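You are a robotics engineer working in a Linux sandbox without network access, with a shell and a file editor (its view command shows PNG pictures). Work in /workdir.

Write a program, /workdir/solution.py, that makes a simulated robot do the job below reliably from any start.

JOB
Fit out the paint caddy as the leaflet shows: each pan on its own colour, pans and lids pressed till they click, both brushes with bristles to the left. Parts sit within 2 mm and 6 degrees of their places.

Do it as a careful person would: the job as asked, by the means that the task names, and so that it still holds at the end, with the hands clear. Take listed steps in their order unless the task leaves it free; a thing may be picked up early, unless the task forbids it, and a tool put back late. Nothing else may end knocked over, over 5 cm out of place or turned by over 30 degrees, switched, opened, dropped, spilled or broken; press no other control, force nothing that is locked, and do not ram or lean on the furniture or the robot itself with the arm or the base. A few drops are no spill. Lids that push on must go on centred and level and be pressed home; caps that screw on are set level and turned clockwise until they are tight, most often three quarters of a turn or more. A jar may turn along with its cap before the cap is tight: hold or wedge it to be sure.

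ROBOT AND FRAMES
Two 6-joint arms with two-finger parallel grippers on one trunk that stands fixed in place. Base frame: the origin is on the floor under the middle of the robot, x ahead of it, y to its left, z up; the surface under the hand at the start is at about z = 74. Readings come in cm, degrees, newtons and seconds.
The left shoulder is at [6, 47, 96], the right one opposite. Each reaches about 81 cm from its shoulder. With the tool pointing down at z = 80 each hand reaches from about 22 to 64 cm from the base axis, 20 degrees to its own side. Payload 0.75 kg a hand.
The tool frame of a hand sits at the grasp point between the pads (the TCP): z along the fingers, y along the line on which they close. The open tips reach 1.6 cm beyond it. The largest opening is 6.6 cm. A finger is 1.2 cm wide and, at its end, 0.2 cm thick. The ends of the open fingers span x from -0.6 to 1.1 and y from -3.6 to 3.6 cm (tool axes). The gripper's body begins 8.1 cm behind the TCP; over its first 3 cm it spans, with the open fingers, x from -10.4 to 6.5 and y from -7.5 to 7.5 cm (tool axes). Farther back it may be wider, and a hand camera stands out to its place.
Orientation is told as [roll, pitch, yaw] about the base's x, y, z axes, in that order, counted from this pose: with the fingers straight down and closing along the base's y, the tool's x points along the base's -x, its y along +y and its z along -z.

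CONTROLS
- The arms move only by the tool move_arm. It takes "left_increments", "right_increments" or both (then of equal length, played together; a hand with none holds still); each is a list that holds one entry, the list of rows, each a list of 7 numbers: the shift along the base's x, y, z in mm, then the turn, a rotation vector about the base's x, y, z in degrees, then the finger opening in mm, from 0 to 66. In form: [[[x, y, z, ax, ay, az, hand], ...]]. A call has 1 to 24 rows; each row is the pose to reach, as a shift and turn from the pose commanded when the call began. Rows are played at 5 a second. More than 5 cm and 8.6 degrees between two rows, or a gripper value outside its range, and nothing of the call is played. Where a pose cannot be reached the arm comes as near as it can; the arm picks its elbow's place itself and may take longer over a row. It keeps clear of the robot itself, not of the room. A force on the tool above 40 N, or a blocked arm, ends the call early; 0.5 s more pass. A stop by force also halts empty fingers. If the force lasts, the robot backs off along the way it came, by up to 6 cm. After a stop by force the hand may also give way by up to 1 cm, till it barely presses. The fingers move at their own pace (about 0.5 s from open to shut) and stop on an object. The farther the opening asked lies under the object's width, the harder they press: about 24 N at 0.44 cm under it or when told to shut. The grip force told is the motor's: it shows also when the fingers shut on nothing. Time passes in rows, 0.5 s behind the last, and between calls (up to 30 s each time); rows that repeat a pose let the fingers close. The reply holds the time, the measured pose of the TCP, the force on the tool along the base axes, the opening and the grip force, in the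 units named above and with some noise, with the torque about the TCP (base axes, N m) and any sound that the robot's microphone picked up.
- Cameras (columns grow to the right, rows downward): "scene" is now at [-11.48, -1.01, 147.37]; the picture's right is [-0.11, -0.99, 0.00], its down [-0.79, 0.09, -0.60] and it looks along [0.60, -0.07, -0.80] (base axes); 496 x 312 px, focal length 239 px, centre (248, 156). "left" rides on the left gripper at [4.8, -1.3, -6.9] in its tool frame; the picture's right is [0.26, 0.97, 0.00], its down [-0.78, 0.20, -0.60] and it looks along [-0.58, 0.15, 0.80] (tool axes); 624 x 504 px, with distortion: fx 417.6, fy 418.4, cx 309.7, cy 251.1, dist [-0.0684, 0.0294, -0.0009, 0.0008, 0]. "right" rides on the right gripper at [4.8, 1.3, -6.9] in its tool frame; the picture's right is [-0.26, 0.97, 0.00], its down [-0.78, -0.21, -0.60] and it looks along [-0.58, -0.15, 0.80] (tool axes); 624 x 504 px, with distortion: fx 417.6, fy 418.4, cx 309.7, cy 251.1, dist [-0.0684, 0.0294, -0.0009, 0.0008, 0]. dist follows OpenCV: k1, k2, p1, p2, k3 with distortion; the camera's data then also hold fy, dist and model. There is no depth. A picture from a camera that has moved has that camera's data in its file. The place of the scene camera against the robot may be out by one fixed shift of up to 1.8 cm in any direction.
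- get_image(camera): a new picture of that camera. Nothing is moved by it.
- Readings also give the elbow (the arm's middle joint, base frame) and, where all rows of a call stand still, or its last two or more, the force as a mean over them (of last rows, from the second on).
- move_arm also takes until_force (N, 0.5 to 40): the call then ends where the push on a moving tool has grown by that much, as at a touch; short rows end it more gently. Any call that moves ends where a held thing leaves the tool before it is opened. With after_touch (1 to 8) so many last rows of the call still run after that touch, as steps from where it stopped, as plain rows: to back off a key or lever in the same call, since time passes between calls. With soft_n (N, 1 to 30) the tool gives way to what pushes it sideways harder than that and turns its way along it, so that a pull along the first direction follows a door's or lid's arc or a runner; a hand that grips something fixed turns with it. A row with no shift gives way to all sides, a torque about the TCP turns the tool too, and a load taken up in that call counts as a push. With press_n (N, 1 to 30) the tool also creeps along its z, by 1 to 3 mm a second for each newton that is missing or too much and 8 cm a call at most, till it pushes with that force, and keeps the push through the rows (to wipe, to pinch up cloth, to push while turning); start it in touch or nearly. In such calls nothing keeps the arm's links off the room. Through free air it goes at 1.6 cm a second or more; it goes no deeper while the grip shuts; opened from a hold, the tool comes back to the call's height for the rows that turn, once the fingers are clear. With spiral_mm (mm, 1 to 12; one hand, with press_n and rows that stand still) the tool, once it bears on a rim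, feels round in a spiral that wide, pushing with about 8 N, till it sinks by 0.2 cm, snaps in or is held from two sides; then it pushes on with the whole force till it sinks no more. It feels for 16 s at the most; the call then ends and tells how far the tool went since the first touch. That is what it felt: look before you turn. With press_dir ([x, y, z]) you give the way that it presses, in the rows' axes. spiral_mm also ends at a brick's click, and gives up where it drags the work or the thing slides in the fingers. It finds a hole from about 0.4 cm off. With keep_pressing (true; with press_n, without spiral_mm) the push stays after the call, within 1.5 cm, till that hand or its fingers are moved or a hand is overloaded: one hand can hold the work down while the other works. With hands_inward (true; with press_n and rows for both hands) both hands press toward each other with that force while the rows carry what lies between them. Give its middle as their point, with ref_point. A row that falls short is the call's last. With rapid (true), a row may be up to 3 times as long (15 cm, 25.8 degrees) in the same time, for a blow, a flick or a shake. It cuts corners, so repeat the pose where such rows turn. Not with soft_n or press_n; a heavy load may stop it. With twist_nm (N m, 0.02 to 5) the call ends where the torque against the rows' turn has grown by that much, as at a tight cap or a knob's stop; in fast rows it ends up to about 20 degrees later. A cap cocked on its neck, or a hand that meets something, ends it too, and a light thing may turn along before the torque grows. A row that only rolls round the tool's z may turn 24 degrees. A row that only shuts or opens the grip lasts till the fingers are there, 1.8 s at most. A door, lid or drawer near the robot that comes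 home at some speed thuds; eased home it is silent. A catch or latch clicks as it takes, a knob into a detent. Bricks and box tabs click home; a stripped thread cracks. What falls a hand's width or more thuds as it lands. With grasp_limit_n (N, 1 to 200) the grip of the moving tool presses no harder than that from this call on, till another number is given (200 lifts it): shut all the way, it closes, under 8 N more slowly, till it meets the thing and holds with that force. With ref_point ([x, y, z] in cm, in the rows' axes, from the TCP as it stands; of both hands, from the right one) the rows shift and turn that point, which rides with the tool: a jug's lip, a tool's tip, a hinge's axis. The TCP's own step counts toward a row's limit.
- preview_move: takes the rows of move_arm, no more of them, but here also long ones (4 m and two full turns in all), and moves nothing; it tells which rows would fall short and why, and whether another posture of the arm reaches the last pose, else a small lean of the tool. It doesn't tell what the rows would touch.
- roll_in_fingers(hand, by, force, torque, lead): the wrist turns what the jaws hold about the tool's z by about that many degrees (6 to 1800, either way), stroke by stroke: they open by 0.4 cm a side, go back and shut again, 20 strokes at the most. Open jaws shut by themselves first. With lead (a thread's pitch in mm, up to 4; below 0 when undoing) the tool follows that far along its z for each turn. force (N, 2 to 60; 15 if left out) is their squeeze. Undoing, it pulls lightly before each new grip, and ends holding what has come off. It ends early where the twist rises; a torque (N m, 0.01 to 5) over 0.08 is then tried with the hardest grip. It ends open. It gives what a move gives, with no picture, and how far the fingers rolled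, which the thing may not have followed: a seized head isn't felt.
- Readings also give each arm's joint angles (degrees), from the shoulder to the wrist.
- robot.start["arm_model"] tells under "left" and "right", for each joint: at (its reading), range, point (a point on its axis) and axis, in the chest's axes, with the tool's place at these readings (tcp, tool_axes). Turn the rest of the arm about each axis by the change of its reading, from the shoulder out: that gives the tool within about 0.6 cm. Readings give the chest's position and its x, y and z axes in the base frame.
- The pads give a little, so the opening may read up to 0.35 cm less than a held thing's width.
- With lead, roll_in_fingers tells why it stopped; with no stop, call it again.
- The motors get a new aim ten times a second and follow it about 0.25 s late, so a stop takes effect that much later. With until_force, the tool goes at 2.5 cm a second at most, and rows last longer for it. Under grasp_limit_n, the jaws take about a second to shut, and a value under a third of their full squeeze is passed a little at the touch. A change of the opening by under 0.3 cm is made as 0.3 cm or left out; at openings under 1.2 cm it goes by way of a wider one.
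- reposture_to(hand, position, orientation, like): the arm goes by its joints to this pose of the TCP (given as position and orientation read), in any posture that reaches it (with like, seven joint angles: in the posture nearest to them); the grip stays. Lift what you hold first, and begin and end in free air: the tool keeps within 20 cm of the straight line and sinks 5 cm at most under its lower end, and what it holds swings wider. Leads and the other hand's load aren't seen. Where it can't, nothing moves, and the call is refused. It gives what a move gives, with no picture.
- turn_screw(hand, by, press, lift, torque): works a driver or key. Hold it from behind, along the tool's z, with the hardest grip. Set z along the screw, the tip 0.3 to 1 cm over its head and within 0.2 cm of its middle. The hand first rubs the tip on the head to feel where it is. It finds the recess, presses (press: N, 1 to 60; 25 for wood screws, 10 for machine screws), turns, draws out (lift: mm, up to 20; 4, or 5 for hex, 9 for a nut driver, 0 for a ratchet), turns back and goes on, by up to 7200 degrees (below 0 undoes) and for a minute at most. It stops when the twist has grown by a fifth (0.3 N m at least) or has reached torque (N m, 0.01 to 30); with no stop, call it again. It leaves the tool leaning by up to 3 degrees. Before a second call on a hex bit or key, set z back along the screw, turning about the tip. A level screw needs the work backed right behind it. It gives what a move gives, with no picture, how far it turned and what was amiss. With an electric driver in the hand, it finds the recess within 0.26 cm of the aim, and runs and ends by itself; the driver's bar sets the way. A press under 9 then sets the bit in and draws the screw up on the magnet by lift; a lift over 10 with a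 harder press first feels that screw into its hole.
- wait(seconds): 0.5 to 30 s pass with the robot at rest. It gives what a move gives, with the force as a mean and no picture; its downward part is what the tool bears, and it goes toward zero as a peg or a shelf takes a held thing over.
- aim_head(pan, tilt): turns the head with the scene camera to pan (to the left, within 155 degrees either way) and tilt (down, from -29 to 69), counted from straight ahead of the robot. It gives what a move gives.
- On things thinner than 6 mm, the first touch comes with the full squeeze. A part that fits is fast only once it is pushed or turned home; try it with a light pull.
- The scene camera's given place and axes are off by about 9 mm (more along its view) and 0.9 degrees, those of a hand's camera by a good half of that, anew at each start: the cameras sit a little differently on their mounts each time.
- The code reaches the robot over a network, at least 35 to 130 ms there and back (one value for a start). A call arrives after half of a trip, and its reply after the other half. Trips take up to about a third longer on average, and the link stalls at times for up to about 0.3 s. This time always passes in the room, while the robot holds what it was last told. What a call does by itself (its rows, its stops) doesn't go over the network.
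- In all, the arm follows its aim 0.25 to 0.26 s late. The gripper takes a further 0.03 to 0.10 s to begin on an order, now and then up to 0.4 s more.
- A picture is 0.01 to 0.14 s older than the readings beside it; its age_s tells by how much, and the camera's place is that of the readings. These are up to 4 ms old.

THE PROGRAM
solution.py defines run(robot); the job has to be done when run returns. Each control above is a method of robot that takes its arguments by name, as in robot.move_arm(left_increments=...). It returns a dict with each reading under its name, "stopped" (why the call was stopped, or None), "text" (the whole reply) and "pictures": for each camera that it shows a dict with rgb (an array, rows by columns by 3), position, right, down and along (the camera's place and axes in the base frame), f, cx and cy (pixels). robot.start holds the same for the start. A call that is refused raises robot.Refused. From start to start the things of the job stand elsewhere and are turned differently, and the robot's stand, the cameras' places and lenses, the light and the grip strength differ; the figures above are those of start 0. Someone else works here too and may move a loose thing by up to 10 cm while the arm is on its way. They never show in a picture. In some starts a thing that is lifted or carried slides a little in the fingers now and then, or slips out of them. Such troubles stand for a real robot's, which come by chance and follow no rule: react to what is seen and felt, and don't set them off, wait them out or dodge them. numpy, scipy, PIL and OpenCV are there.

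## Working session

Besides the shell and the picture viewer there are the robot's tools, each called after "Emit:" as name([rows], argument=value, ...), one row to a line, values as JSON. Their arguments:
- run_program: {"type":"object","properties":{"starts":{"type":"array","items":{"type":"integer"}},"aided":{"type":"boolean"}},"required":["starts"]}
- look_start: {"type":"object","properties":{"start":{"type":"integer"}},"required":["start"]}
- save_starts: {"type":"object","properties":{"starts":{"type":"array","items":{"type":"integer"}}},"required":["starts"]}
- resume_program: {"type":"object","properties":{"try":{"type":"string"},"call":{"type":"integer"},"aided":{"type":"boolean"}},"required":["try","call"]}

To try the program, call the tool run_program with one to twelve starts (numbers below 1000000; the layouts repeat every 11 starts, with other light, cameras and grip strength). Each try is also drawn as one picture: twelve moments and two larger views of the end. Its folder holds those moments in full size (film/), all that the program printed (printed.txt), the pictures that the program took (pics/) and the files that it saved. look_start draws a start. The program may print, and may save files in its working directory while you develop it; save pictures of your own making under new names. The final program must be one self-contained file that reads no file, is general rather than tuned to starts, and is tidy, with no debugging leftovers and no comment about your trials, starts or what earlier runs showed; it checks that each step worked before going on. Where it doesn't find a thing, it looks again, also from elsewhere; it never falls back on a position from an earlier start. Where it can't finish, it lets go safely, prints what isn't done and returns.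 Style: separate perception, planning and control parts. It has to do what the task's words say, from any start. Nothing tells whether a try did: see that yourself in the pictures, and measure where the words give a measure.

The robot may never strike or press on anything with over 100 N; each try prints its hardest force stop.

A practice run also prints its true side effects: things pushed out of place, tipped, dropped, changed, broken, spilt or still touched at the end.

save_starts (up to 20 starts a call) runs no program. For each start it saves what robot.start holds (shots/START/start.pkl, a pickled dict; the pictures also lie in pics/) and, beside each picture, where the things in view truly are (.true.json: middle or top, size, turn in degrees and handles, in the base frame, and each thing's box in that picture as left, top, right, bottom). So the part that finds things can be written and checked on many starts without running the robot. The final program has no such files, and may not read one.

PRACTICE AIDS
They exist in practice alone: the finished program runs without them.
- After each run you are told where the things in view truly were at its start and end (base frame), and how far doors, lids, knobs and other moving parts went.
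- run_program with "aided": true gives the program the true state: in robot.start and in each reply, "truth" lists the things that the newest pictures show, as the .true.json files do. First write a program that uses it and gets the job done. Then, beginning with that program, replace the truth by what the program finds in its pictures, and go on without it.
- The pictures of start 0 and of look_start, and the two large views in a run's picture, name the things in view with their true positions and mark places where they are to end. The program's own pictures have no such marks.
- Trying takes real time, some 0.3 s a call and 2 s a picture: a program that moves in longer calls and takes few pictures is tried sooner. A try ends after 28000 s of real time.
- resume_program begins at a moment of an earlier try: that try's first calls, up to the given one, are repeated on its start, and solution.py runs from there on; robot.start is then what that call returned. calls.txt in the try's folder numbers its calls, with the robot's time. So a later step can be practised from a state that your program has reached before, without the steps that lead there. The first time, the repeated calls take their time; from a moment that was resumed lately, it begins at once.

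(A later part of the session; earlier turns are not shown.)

Emit:
run_program(starts=[103,104,105,106,107,108,109,110,111,112,113,114])

```text
start 103: the program ran to its end; ended at 851 s after 472 calls; force stops 0; side effects: none; picture: runs/035_start103/film.png
truly, at the start (base frame, cm): paint caddy middle [55.0, 6.6, 75.6], turned -144.0 degrees; steel water cup middle [35.9, -16.9, 75.8], turned 168.0 degrees; china mixing dish middle [61.2, -25.5, 74.9], turned 18.0 degrees; pocket brush middle [67.5, -19.3, 76.0], turned 174.0 degrees; steel water cup middle [62.2, -13.9, 75.8], turned 2.0 degrees; china mixing dish middle [61.6, -40.9, 74.9], turned 108.0 degrees; pocket brush middle [71.9, -19.7, 76.0], turned 174.0 degrees; white paint pan middle [48.0, 59.9, 74.8], turned 67.0 degrees; yellow paint pan middle [38.0, 29.9, 74.8], turned -73.0 degrees; orange paint pan middle [67.1, 38.3, 74.8], turned -25.0 degrees; red paint pan middle [55.2, 28.8, 74.8], turned 7.0 degrees; pink paint pan middle [46.9, 45.0, 74.8], turned -108.0 degrees; purple paint pan middle [46.5, 25.8, 74.8], turned 94.0 degrees; blue paint pan middle [60.9, 32.6, 74.8], turned 113.0 degrees; teal paint pan middle [73.7, 45.5, 74.8], turned -55.0 degrees; green paint pan middle [44.7, 33.3, 74.8], turned -110.0 degrees
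truly, at the end (base frame, cm): paint caddy middle [33.2, 2.4, 75.6], turned -93.0 degrees; steel water cup middle [38.5, -4.3, 77.1], turned 118.0 degrees; china mixing dish middle [30.8, -9.7, 76.2], turned -51.0 degrees; pocket brush middle [28.8, 8.2, 76.9], turned 177.0 degrees; china mixing dish middle [31.1, -3.8, 76.2], turned -170.0 degrees; pocket brush middle [25.8, 8.3, 76.9], turned 177.0 degrees; white paint pan middle [39.8, 15.4, 76.1], turned -93.0 degrees; yellow paint pan middle [39.7, 12.5, 76.1], turned -93.0 degrees; orange paint pan middle [39.5, 9.6, 76.1], turned -93.0 degrees; red paint pan middle [39.3, 6.7, 76.1], turned -93.0 degrees; pink paint pan middle [39.2, 3.8, 76.1], turned 87.0 degrees; purple paint pan middle [39.0, 0.9, 76.1], turned 87.0 degrees; blue paint pan middle [33.8, 15.7, 76.1], turned 87.0 degrees; teal paint pan middle [33.7, 12.8, 76.1], turned 87.0 degrees; green paint pan middle [33.5, 9.9, 76.1], turned -93.0 degrees; gold paint pan middle [33.4, 7.0, 76.1], turned 87.0 degrees
Trying again: the left arm was stopped in row 7 (left hand): the held thing left the tool; the commanded pose is now the measured one
The caddy is fitted out.

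start 104: the program ran to its end; ended at 850 s after 515 calls; force stops 0; side effects: none; picture: runs/035_start104/film.png
truly, at the start (base frame, cm): paint caddy middle [47.8, 2.4, 75.6], turned 0.0 degrees; steel water cup middle [36.8, -34.2, 75.8], turned -126.0 degrees; china mixing dish middle [46.1, -41.6, 74.9], turned -141.0 degrees; pocket brush middle [66.4, -34.6, 76.0], turned -176.0 degrees; steel water cup middle [42.9, -12.2, 75.8], turned -103.0 degrees; china mixing dish middle [68.3, -21.6, 74.9], turned -25.0 degrees; pocket brush middle [70.8, -34.2, 76.0], turned -176.0 degrees; white paint pan middle [47.4, 31.3, 74.8], turned -138.0 degrees; orange paint pan middle [45.0, 16.8, 74.8], turned 138.0 degrees; red paint pan middle [51.1, 17.4, 74.8], turned -114.0 degrees; pink paint pan middle [62.9, 37.5, 74.8], turned -37.0 degrees; purple paint pan middle [27.7, 7.7, 74.8], turned -100.0 degrees; blue paint pan middle [49.3, 25.3, 74.8], turned -86.0 degrees; teal paint pan middle [51.3, 36.9, 74.8], turned -107.0 degrees; green paint pan middle [35.6, 22.5, 74.8], turned 70.0 degrees; gold paint pan middle [57.6, 24.6, 74.8], turned -78.0 degrees
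truly, at the end (base frame, cm): paint caddy middle [34.1, 2.3, 75.6], turned -90.0 degrees; china mixing dish middle [32.3, -4.1, 76.2], turned -60.0 degrees; pocket brush middle [29.6, 7.8, 76.9], turned 180.0 degrees; steel water cup middle [39.8, -10.0, 77.1], turned -105.0 degrees; china mixing dish middle [32.4, -10.0, 76.2], turned 42.0 degrees; pocket brush middle [26.6, 7.9, 76.9], turned 179.0 degrees; white paint pan middle [40.1, 15.5, 76.1], turned 90.0 degrees; yellow paint pan middle [40.1, 12.6, 76.1], turned -90.0 degrees; orange paint pan middle [40.1, 9.7, 76.1], turned 90.0 degrees; red paint pan middle [40.1, 6.8, 76.1], turned -90.0 degrees; pink paint pan middle [40.1, 3.9, 76.1], turned -90.0 degrees; purple paint pan middle [40.1, 1.0, 76.1], turned 90.0 degrees; blue paint pan middle [34.1, 15.6, 76.1], turned -90.0 degrees; teal paint pan middle [34.1, 12.7, 76.1], turned -90.0 degrees; green paint pan middle [34.1, 9.8, 76.1], turned 90.0 degrees; gold paint pan middle [34.1, 6.9, 76.1], turned -91.0 degrees
Trying again: the fingers did not close on the orange
Trying again: a part is not where it was
The caddy is fitted out.

start 105: the program ran to its end; ended at 883 s after 527 calls; force stops 0; side effects: none; picture: runs/035_start105/film.png
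truly, at the start (base frame, cm): paint caddy middle [55.3, 1.0, 75.6], turned -6.0 degrees; steel water cup middle [67.1, -38.9, 75.8], turned 162.0 degrees; china mixing dish middle [66.1, -26.3, 74.9], turned 137.0 degrees; pocket brush middle [72.0, -26.4, 76.0], turned 177.0 degrees; steel water cup middle [56.1, -18.6, 75.8], turned 78.0 degrees; china mixing dish middle [64.0, -48.1, 74.9], turned -113.0 degrees; pocket brush middle [76.4, -26.5, 76.0], turned 177.0 degrees; white paint pan middle [43.5, 47.1, 74.8], turned 145.0 degrees; yellow paint pan middle [32.9, 33.0, 74.8], turned -106.0 degrees; orange paint pan middle [53.7, 30.4, 74.8], turned -123.0 degrees; red paint pan middle [59.4, 18.9, 74.8], turned 108.0 degrees; pink paint pan middle [62.9, 45.6, 74.8], turned 74.0 degrees; purple paint pan middle [32.1, 12.5, 74.8], turned 28.0 degrees; blue paint pan middle [53.9, 21.5, 74.8], turned 94.0 degrees; teal paint pan middle [63.9, 27.2, 74.8], turned 139.0 degrees; green paint pan middle [39.1, 24.6, 74.8], turned 71.0 degrees
truly, at the end (base frame, cm): paint caddy middle [33.2, 2.7, 75.6], turned -89.0 degrees; steel water cup middle [39.1, -9.5, 77.1], turned -110.0 degrees; china mixing dish middle [31.7, -9.6, 76.2], turned -153.0 degrees; pocket brush middle [28.5, 8.1, 76.9], turned -179.0 degrees; steel water cup middle [39.0, -3.7, 77.1], turned 93.0 degrees; china mixing dish middle [31.6, -3.8, 76.2], turned -10.0 degrees; pocket brush middle [25.5, 8.1, 76.9], turned -179.0 degrees; white paint pan middle [39.0, 16.0, 76.1], turned 91.0 degrees; yellow paint pan middle [39.0, 13.1, 76.1], turned -89.0 degrees; orange paint pan middle [39.0, 10.2, 76.1], turned 91.0 degrees; red paint pan middle [39.1, 7.3, 76.1], turned 91.0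 degrees; pink paint pan middle [39.1, 4.4, 76.1], turned -89.0 degrees; purple paint pan middle [39.2, 1.6, 76.1], turned -89.0 degrees; blue paint pan middle [33.0, 16.0, 76.1], turned 91.0 degrees; teal paint pan middle [33.0, 13.1, 76.1], turned 91.0 degrees; green paint pan middle [33.0, 10.2, 76.1], turned 91.0 degrees
The caddy is fitted out.

start 106: the program ran to its end; ended at 924 s after 551 calls; force stops 0; side effects: none; picture: runs/035_start106/film.png
truly, at the start (base frame, cm): paint caddy middle [55.1, -8.7, 75.6], turned 91.0 degrees; steel water cup middle [70.2, -23.7, 75.8], turned 44.0 degrees; china mixing dish middle [34.1, -37.4, 74.9], turned 84.0 degrees; pocket brush middle [61.1, -37.0, 76.0], turned 176.0 degrees; steel water cup middle [32.9, -11.6, 75.8], turned -121.0 degrees; china mixing dish middle [72.2, -54.4, 74.9], turned -156.0 degrees; pocket brush middle [65.5, -37.2, 76.0], turned 176.0 degrees; white paint pan middle [53.3, 33.0, 74.8], turned -120.0 degrees; yellow paint pan middle [44.9, 28.5, 74.8], turned -60.0 degrees; orange paint pan middle [63.2, 25.2, 74.8], turned -9.0 degrees; red paint pan middle [51.7, 12.4, 74.8], turned -102.0 degrees; pink paint pan middle [61.4, 33.0, 74.8], turned -48.0 degrees; purple paint pan middle [41.6, 10.5, 74.8], turned 91.0 degrees; blue paint pan middle [57.7, 18.8, 74.8], turned -104.0 degrees; teal paint pan middle [72.5, 29.0, 74.8], turned 168.0 degrees; green paint pan middle [45.6, 16.4, 74.8], turned 173.0 degrees
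truly, at the end (base frame, cm): paint caddy middle [33.7, 2.3, 75.6], turned -89.0 degrees; china mixing dish middle [32.1, -4.1, 76.2], turned 169.0 degrees; pocket brush middle [28.9, 7.7, 76.9], turned 2.0 degrees; china mixing dish middle [32.2, -10.0, 76.2], turned -57.0 degrees; pocket brush middle [25.9, 7.7, 76.9], turned -180.0 degrees; white paint pan middle [39.3, 15.8, 76.1], turned 92.0 degrees; yellow paint pan middle [39.4, 12.9, 76.1], turned -89.0 degrees; orange paint pan middle [39.4, 10.0, 76.1], turned -89.0 degrees; red paint pan middle [39.5, 7.1, 76.1], turned -89.0 degrees; pink paint pan middle [39.6, 4.2, 76.1], turned -89.0 degrees; purple paint pan middle [39.6, 1.3, 76.1], turned 91.0 degrees; blue paint pan middle [33.3, 15.6, 76.1], turned -88.0 degrees; teal paint pan middle [33.4, 12.7, 76.1], turned 91.0 degrees; green paint pan middle [33.4, 9.8, 76.1], turned 92.0 degrees; gold paint pan middle [33.5, 6.9, 76.1], turned 92.0 degrees; brown paint pan middle [33.6, 4.0, 76.1], turned 92.0 degrees
The caddy is fitted out.

start 107: the program ran to its end; ended at 828 s after 495 calls; force stops 1, the hardest at 40 N; side effects: none; picture: runs/035_start107/film.png
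truly, at the start (base frame, cm): paint caddy middle [60.4, 2.0, 75.6], turned -88.0 degrees; steel water cup middle [41.3, -19.9, 75.8], turned 157.0 degrees; china mixing dish middle [52.3, -21.0, 74.9], turned 47.0 degrees; pocket brush middle [70.1, -30.9, 76.0], turned -178.0 degrees; steel water cup middle [43.0, -8.5, 75.8], turned 121.0 degrees; china mixing dish middle [41.0, -29.6, 74.9], turned -77.0 degrees; pocket brush middle [74.5, -30.6, 76.0], turned -178.0 degrees; white paint pan middle [48.8, 42.8, 74.8], turned 46.0 degrees; yellow paint pan middle [42.1, 33.9, 74.8], turned 111.0 degrees; orange paint pan middle [59.6, 29.0, 74.8], turned 102.0 degrees; red paint pan middle [46.2, 14.4, 74.8], turned -139.0 degrees; pink paint pan middle [61.0, 44.3, 74.8], turned 155.0 degrees; purple paint pan middle [37.1, 23.0, 74.8], turned -134.0 degrees; blue paint pan middle [47.7, 23.1, 74.8], turned -171.0 degrees; teal paint pan middle [66.2, 39.7, 74.8], turned -112.0 degrees; green paint pan middle [52.6, 22.9, 74.8], turned -106.0 degrees
truly, at the end (base frame, cm): paint caddy middle [33.8, 2.9, 75.6], turned -88.0 degrees; steel water cup middle [40.0, -9.0, 77.1], turned 166.0 degrees; china mixing dish middle [32.6, -9.3, 76.2], turned 65.0 degrees; pocket brush middle [28.9, 8.3, 76.9], turned -178.0 degrees; steel water cup middle [39.8, -3.2, 77.1], turned 168.0 degrees; china mixing dish middle [32.3, -3.5, 76.2], turned 18.0 degrees; pocket brush middle [25.9, 8.1, 76.9], turned -178.0 degrees; white paint pan middle [39.1, 16.5, 76.1], turned -88.0 degrees; yellow paint pan middle [39.3, 13.6, 76.1], turned 93.0 degrees; orange paint pan middle [39.4, 10.7, 76.1], turned 92.0 degrees; red paint pan middle [39.5, 7.8, 76.1], turned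 -87.0 degrees; pink paint pan middle [39.6, 4.9, 76.1], turned 93.0 degrees; purple paint pan middle [39.7, 2.0, 76.1], turned 92.0 degrees; blue paint pan middle [33.1, 16.2, 76.1], turned 93.0 degrees; teal paint pan middle [33.3, 13.3, 76.1], turned -88.0 degrees; green paint pan middle [33.4, 10.4, 76.1], turned -88.0 degrees
The caddy is fitted out.

start 108: the program ran to its end; ended at 888 s after 521 calls; force stops 0; side effects: none; picture: runs/035_start108/film.png
truly, at the start (base frame, cm): paint caddy middle [43.9, -6.1, 75.6], turned 5.0 degrees; steel water cup middle [41.8, -47.2, 75.8], turned -104.0 degrees; china mixing dish middle [34.3, -41.7, 74.9], turned 108.0 degrees; pocket brush middle [64.4, -33.0, 76.0], turned 156.0 degrees; steel water cup middle [51.6, -33.1, 75.8], turned -165.0 degrees; china mixing dish middle [31.5, -28.7, 74.9], turned -88.0 degrees; pocket brush middle [68.5, -34.7, 76.0], turned 156.0 degrees; white paint pan middle [45.9, 39.9, 74.8], turned 176.0 degrees; yellow paint pan middle [29.8, 27.1, 74.8], turned -109.0 degrees; orange paint pan middle [55.6, 22.0, 74.8], turned 152.0 degrees; red paint pan middle [43.7, 9.3, 74.8], turned 23.0 degrees; pink paint pan middle [52.6, 40.2, 74.8], turned -37.0 degrees; purple paint pan middle [49.2, 15.7, 74.8], turned 163.0 degrees; blue paint pan middle [40.2, 16.8, 74.8], turned 0.0 degrees; teal paint pan middle [66.6, 32.6, 74.8], turned 106.0 degrees; green paint pan middle [43.4, 27.2, 74.8], turned 5.0 degrees
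truly, at the end (base frame, cm): paint caddy middle [33.4, 2.5, 75.6], turned -89.0 degrees; steel water cup middle [39.2, -3.9, 77.1], turned -58.0 degrees; china mixing dish middle [31.7, -4.0, 76.2], turned -158.0 degrees; pocket brush middle [28.7, 8.0, 76.9], turned -180.0 degrees; steel water cup middle [39.3, -9.7, 77.1], turned -135.0 degrees; china mixing dish middle [31.8, -9.8, 76.2], turned -76.0 degrees; pocket brush middle [25.7, 7.9, 76.9], turned -179.0 degrees; white paint pan middle [39.2, 15.8, 76.1], turned 91.0 degrees; yellow paint pan middle [39.2, 12.9, 76.1], turned -89.0 degrees; orange paint pan middle [39.3, 10.0, 76.1], turned 91.0 degrees; red paint pan middle [39.3, 7.1, 76.1], turned 91.0 degrees; pink paint pan middle [39.3, 4.2, 76.1], turned -89.0 degrees; purple paint pan middle [39.4, 1.3, 76.1], turned 91.0 degrees; blue paint pan middle [33.2, 15.8, 76.1], turned -89.0 degrees; teal paint pan middle [33.3, 12.9, 76.1], turned -89.0 degrees; green paint pan middle [33.3, 10.0, 76.1], turned -89.0 degrees
Trying again: the fingers did not close on the blue
Trying again: a part is not where it was
The caddy is fitted out.

start 109: the program ran to its end; ended at 944 s after 544 calls; force stops 0; side effects: none; picture: runs/035_start109/film.png
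truly, at the start (base frame, cm): paint caddy middle [51.3, -2.5, 75.6], turned -2.0 degrees; steel water cup middle [41.4, -35.2, 75.8], turned -26.0 degrees; china mixing dish middle [28.3, -28.6, 74.9], turned 115.0 degrees; pocket brush middle [61.0, -35.0, 76.0], turned -172.0 degrees; steel water cup middle [66.6, -20.1, 75.8], turned 33.0 degrees; china mixing dish middle [75.0, -36.2, 74.9], turned -142.0 degrees; pocket brush middle [65.3, -34.3, 76.0], turned -172.0 degrees; white paint pan middle [53.2, 48.4, 74.8], turned -40.0 degrees; yellow paint pan middle [34.3, 32.1, 74.8], turned 162.0 degrees; orange paint pan middle [57.1, 30.4, 74.8], turned -132.0 degrees; red paint pan middle [55.6, 12.4, 74.8], turned -79.0 degrees; pink paint pan middle [56.2, 40.4, 74.8], turned 120.0 degrees; purple paint pan middle [41.6, 18.6, 74.8], turned 22.0 degrees; blue paint pan middle [51.0, 25.1, 74.8], turned -29.0 degrees; teal paint pan middle [74.1, 27.9, 74.8], turned -62.0 degrees; green paint pan middle [36.0, 14.8, 74.8], turned -43.0 degrees
truly, at the end (base frame, cm): paint caddy middle [33.2, 2.6, 75.6], turned -91.0 degrees; china mixing dish middle [31.4, -3.8, 76.2], turned -165.0 degrees; pocket brush middle [28.7, 8.1, 76.9], turned 179.0 degrees; china mixing dish middle [31.3, -9.6, 76.2], turned -62.0 degrees; pocket brush middle [25.6, 8.2, 76.9], turned 178.0 degrees; white paint pan middle [39.4, 15.8, 76.1], turned -91.0 degrees; yellow paint pan middle [39.3, 12.9, 76.1], turned 89.0 degrees; orange paint pan middle [39.3, 10.0, 76.1], turned 89.0 degrees; red paint pan middle [39.3, 7.1, 76.1], turned -91.0 degrees; pink paint pan middle [39.2, 4.2, 76.1], turned 89.0 degrees; purple paint pan middle [39.2, 1.3, 76.1], turned 89.0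 degrees; blue paint pan middle [33.4, 15.9, 76.1], turned -91.0 degrees; teal paint pan middle [33.3, 13.0, 76.1], turned 88.0 degrees; green paint pan middle [33.3, 10.1, 76.1], turned -91.0 degrees; gold paint pan middle [33.3, 7.2, 76.1], turned 88.0 degrees; brown paint pan middle [33.2, 4.3, 76.1], turned 89.0 degrees
Trying again: the right arm was stopped in row 20 (right hand): the held thing left the tool; the commanded pose is now the measured one
The caddy is fitted out.

start 110: the program ran to its end; ended at 808 s after 474 calls; force stops 0; side effects: none; picture: runs/035_start110/film.png
truly, at the start (base frame, cm): paint caddy middle [47.9, -3.4, 75.6], turned -95.0 degrees; steel water cup middle [47.0, -39.6, 75.8], turned -2.0 degrees; china mixing dish middle [48.0, -33.5, 74.9], turned 165.0 degrees; pocket brush middle [70.1, -23.8, 76.0], turned -178.0 degrees; steel water cup middle [48.1, -24.9, 75.8], turned 90.0 degrees; china mixing dish middle [53.0, -48.3, 74.9], turned 135.0 degrees; pocket brush middle [74.5, -23.5, 76.0], turned -178.0 degrees; white paint pan middle [46.8, 34.5, 74.8], turned -165.0 degrees; yellow paint pan middle [34.7, 33.8, 74.8], turned 124.0 degrees; orange paint pan middle [55.4, 21.3, 74.8], turned -80.0 degrees; red paint pan middle [47.8, 18.9, 74.8], turned 125.0 degrees; pink paint pan middle [48.4, 43.7, 74.8], turned -109.0 degrees; purple paint pan middle [37.7, 25.8, 74.8], turned 96.0 degrees; blue paint pan middle [63.0, 24.0, 74.8], turned -102.0 degrees; teal paint pan middle [54.1, 37.0, 74.8], turned 131.0 degrees; green paint pan middle [40.9, 20.0, 74.8], turned -86.0 degrees
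truly, at the end (base frame, cm): paint caddy middle [33.5, 2.9, 75.6], turned -90.0 degrees; china mixing dish middle [31.8, -3.5, 76.2], turned -155.0 degrees; pocket brush middle [28.8, 8.4, 76.9], turned 180.0 degrees; china mixing dish middle [31.7, -9.2, 76.2], turned -178.0 degrees; pocket brush middle [25.9, 8.5, 76.9], turned 180.0 degrees; white paint pan middle [39.4, 16.2, 76.1], turned 90.0 degrees; yellow paint pan middle [39.4, 13.3, 76.1], turned 90.0 degrees; orange paint pan middle [39.4, 10.4, 76.1], turned -90.0 degrees; red paint pan middle [39.4, 7.5, 76.1], turned 90.0 degrees; pink paint pan middle [39.4, 4.6, 76.1], turned 90.0 degrees; purple paint pan middle [39.4, 1.7, 76.1], turned 90.0 degrees; blue paint pan middle [33.4, 16.2, 76.1], turned -90.0 degrees; teal paint pan middle [33.4, 13.3, 76.1], turned 90.0 degrees; green paint pan middle [33.4, 10.4, 76.1], turned -90.0 degrees; gold paint pan middle [33.4, 7.5, 76.1], turned -90.0 degrees; brown paint pan middle [33.4, 4.6, 76.1], turned 90.0 degrees
The caddy is fitted out.

start 111: the program ran to its end; ended at 1085 s after 638 calls; force stops 0; side effects: none; picture: runs/035_start111/film.png
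truly, at the start (base frame, cm): paint caddy middle [47.5, -4.2, 75.6], turned -82.0 degrees; steel water cup middle [65.2, -5.4, 75.8], turned 20.0 degrees; china mixing dish middle [51.0, -45.1, 74.9], turned 88.0 degrees; pocket brush middle [66.8, -31.8, 76.0], turned -158.0 degrees; steel water cup middle [40.8, -45.3, 75.8], turned -96.0 degrees; china mixing dish middle [63.2, -48.4, 74.9], turned -156.0 degrees; pocket brush middle [70.9, -30.0, 76.0], turned -158.0 degrees; white paint pan middle [52.7, 41.8, 74.8], turned -75.0 degrees; yellow paint pan middle [36.9, 32.4, 74.8], turned 85.0 degrees; orange paint pan middle [59.8, 28.2, 74.8], turned -119.0 degrees; red paint pan middle [58.0, 19.5, 74.8], turned -74.0 degrees; pink paint pan middle [60.2, 34.7, 74.8], turned -60.0 degrees; purple paint pan middle [33.5, 16.8, 74.8], turned 35.0 degrees; blue paint pan middle [46.5, 28.0, 74.8], turned 141.0 degrees; teal paint pan middle [68.2, 25.9, 74.8], turned 145.0 degrees; green paint pan middle [52.4, 23.2, 74.8], turned -156.0 degrees
truly, at the end (base frame, cm): paint caddy middle [34.1, 2.1, 75.6], turned -88.0 degrees; steel water cup middle [47.8, -18.6, 76.0], turned 43.0 degrees; china mixing dish middle [32.6, -4.4, 76.2], turned -166.0 degrees; pocket brush middle [29.3, 7.4, 76.9], turned -179.0 degrees; steel water cup middle [40.0, -4.2, 77.1], turned -52.0 degrees; china mixing dish middle [32.7, -10.2, 76.2], turned -44.0 degrees; pocket brush middle [26.3, 7.3, 76.9], turned -179.0 degrees; white paint pan middle [39.6, 15.6, 76.1], turned -88.0 degrees; yellow paint pan middle [39.7, 12.7, 76.1], turned 92.0 degrees; orange paint pan middle [39.8, 9.8, 76.1], turned 92.0 degrees; red paint pan middle [39.9, 6.9, 76.1], turned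 92.0 degrees; pink paint pan middle [40.0, 4.0, 76.1], turned -88.0 degrees; purple paint pan middle [40.1, 1.1, 76.1], turned 92.0 degrees; blue paint pan middle [33.6, 15.4, 76.1], turned 92.0 degrees; teal paint pan middle [33.7, 12.5, 76.1], turned 92.0 degrees; green paint pan middle [33.8, 9.6, 76.1], turned 92.0 degrees
Trying again: a part is not where it was
Trying again: the right arm was stopped in row 14 (right hand): the held thing left the tool; the commanded pose is now the measured one
Trying again: the fingers did not close on the cup
Trying again: the fingers did not close on the cup
Trying again: the fingers did not close on the cup
Trying again: the fingers did not close on the cup
Trying again: the fingers did not close on the cup
Trying again: the fingers did not close on the cup
Trying again: a part is not where it was
Trying again: a part is not where it was
Not done: cup, lid

start 112: the program ran to its end; ended at 880 s after 524 calls; force stops 0; side effects: none; picture: runs/035_start112/film.png
truly, at the start (base frame, cm): paint caddy middle [56.9, 8.1, 75.6], turned -88.0 degrees; steel water cup middle [38.5, 9.4, 75.8], turned -60.0 degrees; china mixing dish middle [37.1, -34.2, 74.9], turned 136.0 degrees; pocket brush middle [63.7, -23.0, 76.0], turned -168.0 degrees; steel water cup middle [53.5, -26.9, 75.8], turned -173.0 degrees; china mixing dish middle [39.9, -12.5, 74.9], turned -137.0 degrees; pocket brush middle [68.0, -22.0, 76.0], turned -168.0 degrees; white paint pan middle [51.0, 41.0, 74.8], turned -142.0 degrees; yellow paint pan middle [31.5, 32.2, 74.8], turned -125.0 degrees; orange paint pan middle [67.5, 32.7, 74.8], turned -11.0 degrees; red paint pan middle [55.5, 29.8, 74.8], turned 36.0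 degrees; purple paint pan middle [39.5, 19.5, 74.8], turned -28.0 degrees; blue paint pan middle [57.7, 36.5, 74.8], turned 71.0 degrees; teal paint pan middle [69.8, 41.0, 74.8], turned 167.0 degrees; green paint pan middle [41.5, 32.6, 74.8], turned 165.0 degrees; gold paint pan middle [69.8, 27.0, 74.8], turned -2.0 degrees
truly, at the end (base frame, cm): paint caddy middle [35.0, 2.3, 75.6], turned -88.0 degrees; steel water cup middle [40.9, -3.9, 77.1], turned -28.0 degrees; china mixing dish middle [33.4, -4.2, 76.2], turned -139.0 degrees; pocket brush middle [30.1, 7.6, 76.9], turned -178.0 degrees; china mixing dish middle [33.6, -10.0, 76.2], turned -92.0 degrees; pocket brush middle [27.1, 7.5, 76.9], turned -179.0 degrees; white paint pan middle [40.4, 15.8, 76.1], turned 92.0 degrees; yellow paint pan middle [40.5, 12.9, 76.1], turned -88.0 degrees; red paint pan middle [40.7, 7.1, 76.1], turned -88.0 degrees; pink paint pan middle [40.8, 4.2, 76.1], turned -88.0 degrees; purple paint pan middle [40.9, 1.3, 76.1], turned -88.0 degrees; blue paint pan middle [34.4, 15.6, 76.1], turned -88.0 degrees; teal paint pan middle [34.5, 12.7, 76.1], turned 92.0 degrees; green paint pan middle [34.6, 9.8, 76.1], turned 92.0 degrees; gold paint pan middle [34.7, 6.9, 76.1], turned -88.0 degrees; brown paint pan middle [34.8, 4.0, 76.1], turned -88.0 degrees
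The caddy is fitted out.

start 113: the program ran to its end; ended at 885 s after 507 calls; force stops 0; side effects: none; picture: runs/035_start113/film.png
truly, at the start (base frame, cm): paint caddy middle [45.3, 10.9, 75.6], turned 35.0 degrees; steel water cup middle [47.5, -21.3, 75.8], turned 13.0 degrees; china mixing dish middle [58.8, -32.5, 74.9], turned 148.0 degrees; pocket brush middle [67.6, -14.2, 76.0], turned 149.0 degrees; steel water cup middle [36.8, -25.4, 75.8], turned -4.0 degrees; china mixing dish middle [30.5, -25.3, 74.9], turned 157.0 degrees; pocket brush middle [71.4, -16.4, 76.0], turned 149.0 degrees; white paint pan middle [54.9, 53.5, 74.8], turned -126.0 degrees; yellow paint pan middle [37.0, 41.2, 74.8], turned -53.0 degrees; orange paint pan middle [68.3, 40.6, 74.8], turned 175.0 degrees; red paint pan middle [47.4, 34.2, 74.8], turned 3.0 degrees; pink paint pan middle [72.3, 47.4, 74.8], turned -71.0 degrees; purple paint pan middle [32.3, 30.6, 74.8], turned 5.0 degrees; blue paint pan middle [53.5, 35.0, 74.8], turned 144.0 degrees; teal paint pan middle [55.6, 41.2, 74.8], turned -141.0 degrees; green paint pan middle [40.8, 36.0, 74.8], turned 53.0 degrees
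truly, at the end (base frame, cm): paint caddy middle [33.6, 2.6, 75.6], turned -87.0 degrees; steel water cup middle [39.9, -9.4, 77.1], turned 28.0 degrees; china mixing dish middle [32.4, -9.7, 76.2], turned 178.0 degrees; pocket brush middle [28.7, 7.9, 76.9], turned -177.0 degrees; steel water cup middle [39.6, -3.6, 77.1], turned 10.0 degrees; china mixing dish middle [32.2, -3.9, 76.2], turned -130.0 degrees; pocket brush middle [25.7, 7.7, 76.9], turned -177.0 degrees; white paint pan middle [38.8, 16.1, 76.1], turned 93.0 degrees; yellow paint pan middle [39.0, 13.3, 76.1], turned -87.0 degrees; orange paint pan middle [39.1, 10.4, 76.1], turned 93.0 degrees; red paint pan middle [39.3, 7.5, 76.1], turned -87.0 degrees; pink paint pan middle [39.4, 4.6, 76.1], turned 93.0 degrees; purple paint pan middle [39.6, 1.7, 76.1], turned -87.0 degrees; blue paint pan middle [32.9, 15.8, 76.1], turned 93.0 degrees; teal paint pan middle [33.0, 12.9, 76.1], turned 93.0 degrees; green paint pan middle [33.1, 10.1, 76.1], turned 93.0 degrees
Trying again: the fingers did not close on the green
Trying again: a part is not where it was
The caddy is fitted out.

start 114: the program ran to its end; ended at 877 s after 513 calls; force stops 0; side effects: none; picture: runs/035_start114/film.png
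truly, at the start (base frame, cm): paint caddy middle [55.0, 6.6, 75.6], turned -144.0 degrees; steel water cup middle [35.9, -16.9, 75.8], turned 168.0 degrees; china mixing dish middle [61.2, -25.5, 74.9], turned 18.0 degrees; pocket brush middle [67.5, -19.3, 76.0], turned 174.0 degrees; steel water cup middle [62.2, -13.9, 75.8], turned 2.0 degrees; china mixing dish middle [61.6, -40.9, 74.9], turned 108.0 degrees; pocket brush middle [71.9, -19.7, 76.0], turned 174.0 degrees; white paint pan middle [48.0, 59.9, 74.8], turned 67.0 degrees; yellow paint pan middle [38.0, 29.9, 74.8], turned -73.0 degrees; orange paint pan middle [67.1, 38.3, 74.8], turned -25.0 degrees; red paint pan middle [55.2, 28.8, 74.8], turned 7.0 degrees; pink paint pan middle [46.9, 45.0, 74.8], turned -108.0 degrees; purple paint pan middle [46.5, 25.8, 74.8], turned 94.0 degrees; blue paint pan middle [60.9, 32.6, 74.8], turned 113.0 degrees; teal paint pan middle [73.7, 45.5, 74.8], turned -55.0 degrees; green paint pan middle [44.7, 33.3, 74.8], turned -110.0 degrees
truly, at the end (base frame, cm): paint caddy middle [33.5, 2.6, 75.6], turned -86.0 degrees; steel water cup middle [39.7, -3.5, 77.1], turned 159.0 degrees; china mixing dish middle [32.6, -9.7, 76.2], turned -43.0 degrees; pocket brush middle [28.5, 7.7, 76.9], turned -176.0 degrees; steel water cup middle [40.0, -9.3, 77.1], turned 79.0 degrees; china mixing dish middle [32.2, -4.0, 76.2], turned -164.0 degrees; pocket brush middle [25.5, 7.5, 76.9], turned 4.0 degrees; white paint pan middle [38.5, 16.2, 76.1], turned -86.0 degrees; yellow paint pan middle [38.7, 13.3, 76.1], turned -86.0 degrees; orange paint pan middle [38.9, 10.4, 76.1], turned -86.0 degrees; red paint pan middle [39.1, 7.5, 76.1], turned -86.0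 degrees; pink paint pan middle [39.3, 4.7, 76.1], turned 94.0 degrees; purple paint pan middle [39.5, 1.8, 76.1], turned 94.0 degrees; blue paint pan middle [32.6, 15.8, 76.1], turned 94.0 degrees; teal paint pan middle [32.7, 12.9, 76.1], turned 94.0 degrees; green paint pan middle [32.9, 10.0, 76.1], turned -86.0 degrees
Trying again: the left arm was stopped in row 18 (left hand): the held thing left the tool; the commanded pose is now the measured one
The caddy is fitted out.
```

View /workdir/runs/035_start111/film.png

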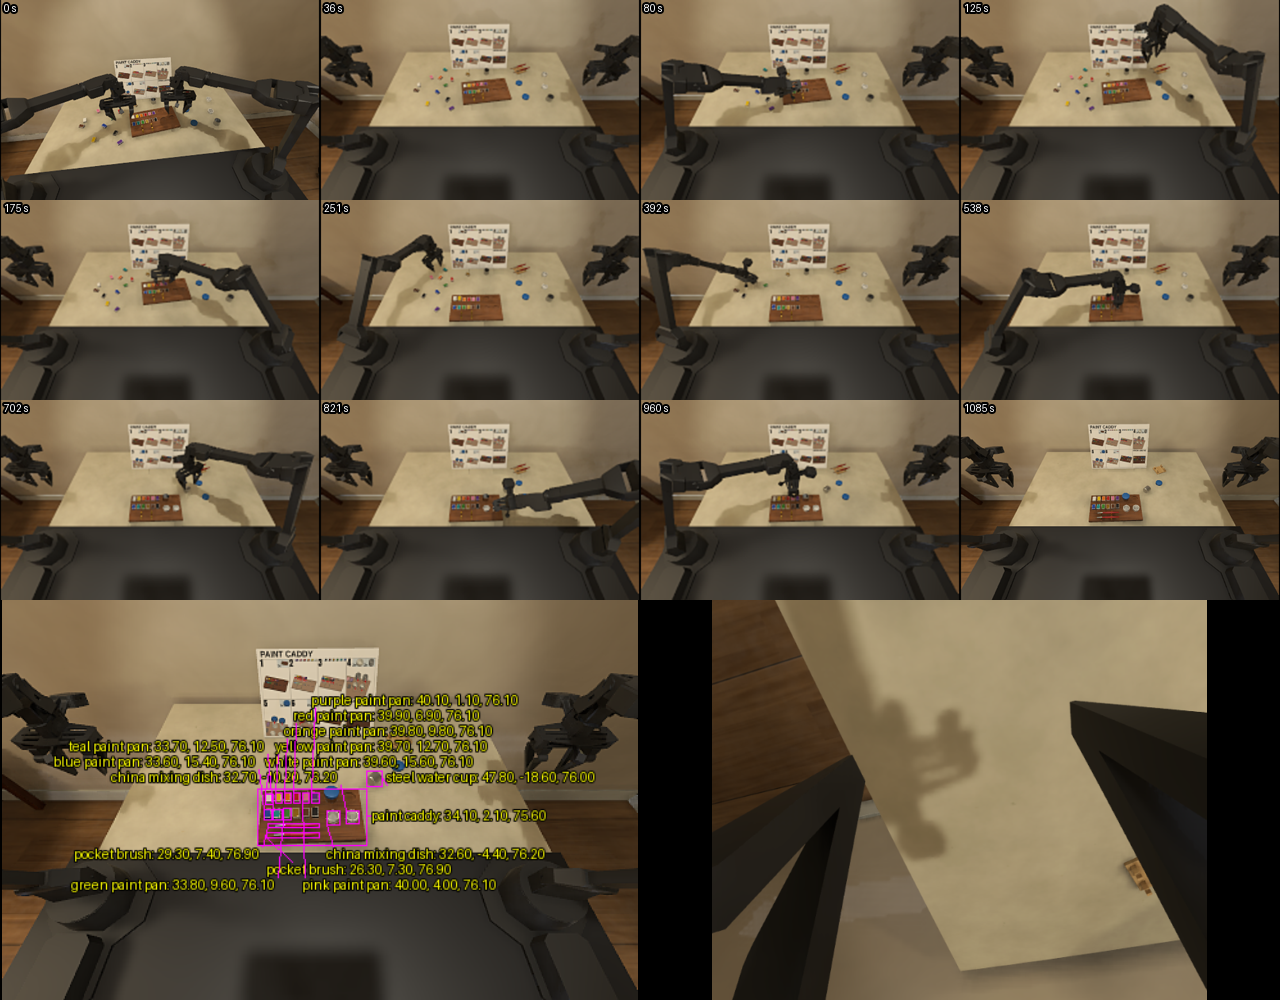

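```bash
cd /workdir && ls runs/035_start111 runs/035_start111/pics | head -30; ls runs/035_start111/pics | wc -l; grep -n -i "stop\|left the tool\|thud" runs/035_start111/calls.txt | cut -c1-300; echo; grep -n -i "stop\|left the tool\|thud" runs/035_start107/calls.txt | cut -c1-400; head -c 1500 runs/035_start107/calls.txt
```

```text
runs/035_start111:
calls.txt
film
film.png
pics
printed.txt
solution.py

runs/035_start111/pics:
000_left.json
000_left.png
000_right.json
000_right.png
000_scene.json
000_scene.png
005_scene.json
005_scene.png
009_left.json
009_left.png
011_left.json
011_left.png
014_left.json
014_left.png
016_left.json
016_left.png
019_left.json
019_left.png
021_left.json
021_left.png
026_right.json
320

1 2.6 s move_arm
2 5.5 s move_arm
3 6.7 s aim_head
4 6.7 s get_image
5 8.0 s move_arm
6 13.1 s move_arm
7 13.2 s get_image
8 16.1 s move_arm
9 16.1 s get_image
10 20.8 s move_arm
11 20.8 s get_image
12 23.5 s move_arm
13 23.6 s get_image
14 28.9 s move_arm
15 28.9 s get_image
16 31.7 s move_arm
17 31.7 s get_image
18 36.3 s move_arm
19 41.8 s move_arm
20 41.9 s get_image
21 45.2 s move_arm
22 45.3 s get_image
23 48.8 s move_arm
24 48.9 s get_image
25 51.6 s move_arm
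26 51.7 s get_image
27 54.9 s move_arm
28 55.0 s get_image
29 58.9 s move_arm
30 59.0 s get_image
31 62.2 s move_arm
32 62.3 s get_image
33 67.2 s move_arm
34 72.2 s move_arm
35 72.2 s get_image
36 76.8 s move_arm
37 76.9 s get_image
38 81.7 s move_arm
39 81.7 s get_image
40 84.4 s move_arm
41 84.5 s get_image
42 87.2 s move_arm
43 87.3 s get_image
44 89.8 s move_arm
45 89.9 s get_image
46 92.8 s move_arm
47 92.8 s get_image
48 96.5 s move_arm
49 96.6 s get_image
50 101.6 s move_arm
51 101.7 s get_image
52 106.2 s move_arm
53 109.2 s move_arm
54 109.2 s get_image
55 112.2 s move_arm
56 114.5 s move_arm
57 114.6 s get_image
58 117.6 s move_arm
59 117.6 s get_image
60 120.9 s move_arm
61 121.0 s get_image
62 124.4 s move_arm
63 124.4 s get_image
64 126.8 s move_arm
65 126.8 s get_image
66 131.1 s move_arm
67 131.2 s get_image
68 135.8 s move_arm
69 139.1 s move_arm
70 139.2 s get_image
71 143.4 s move_arm
72 143.5 s get_image
73 145.4 s move_arm
74 147.5 s move_arm
75 148.5 s move_arm
76 152.1 s move_arm
77 153.7 s 
```

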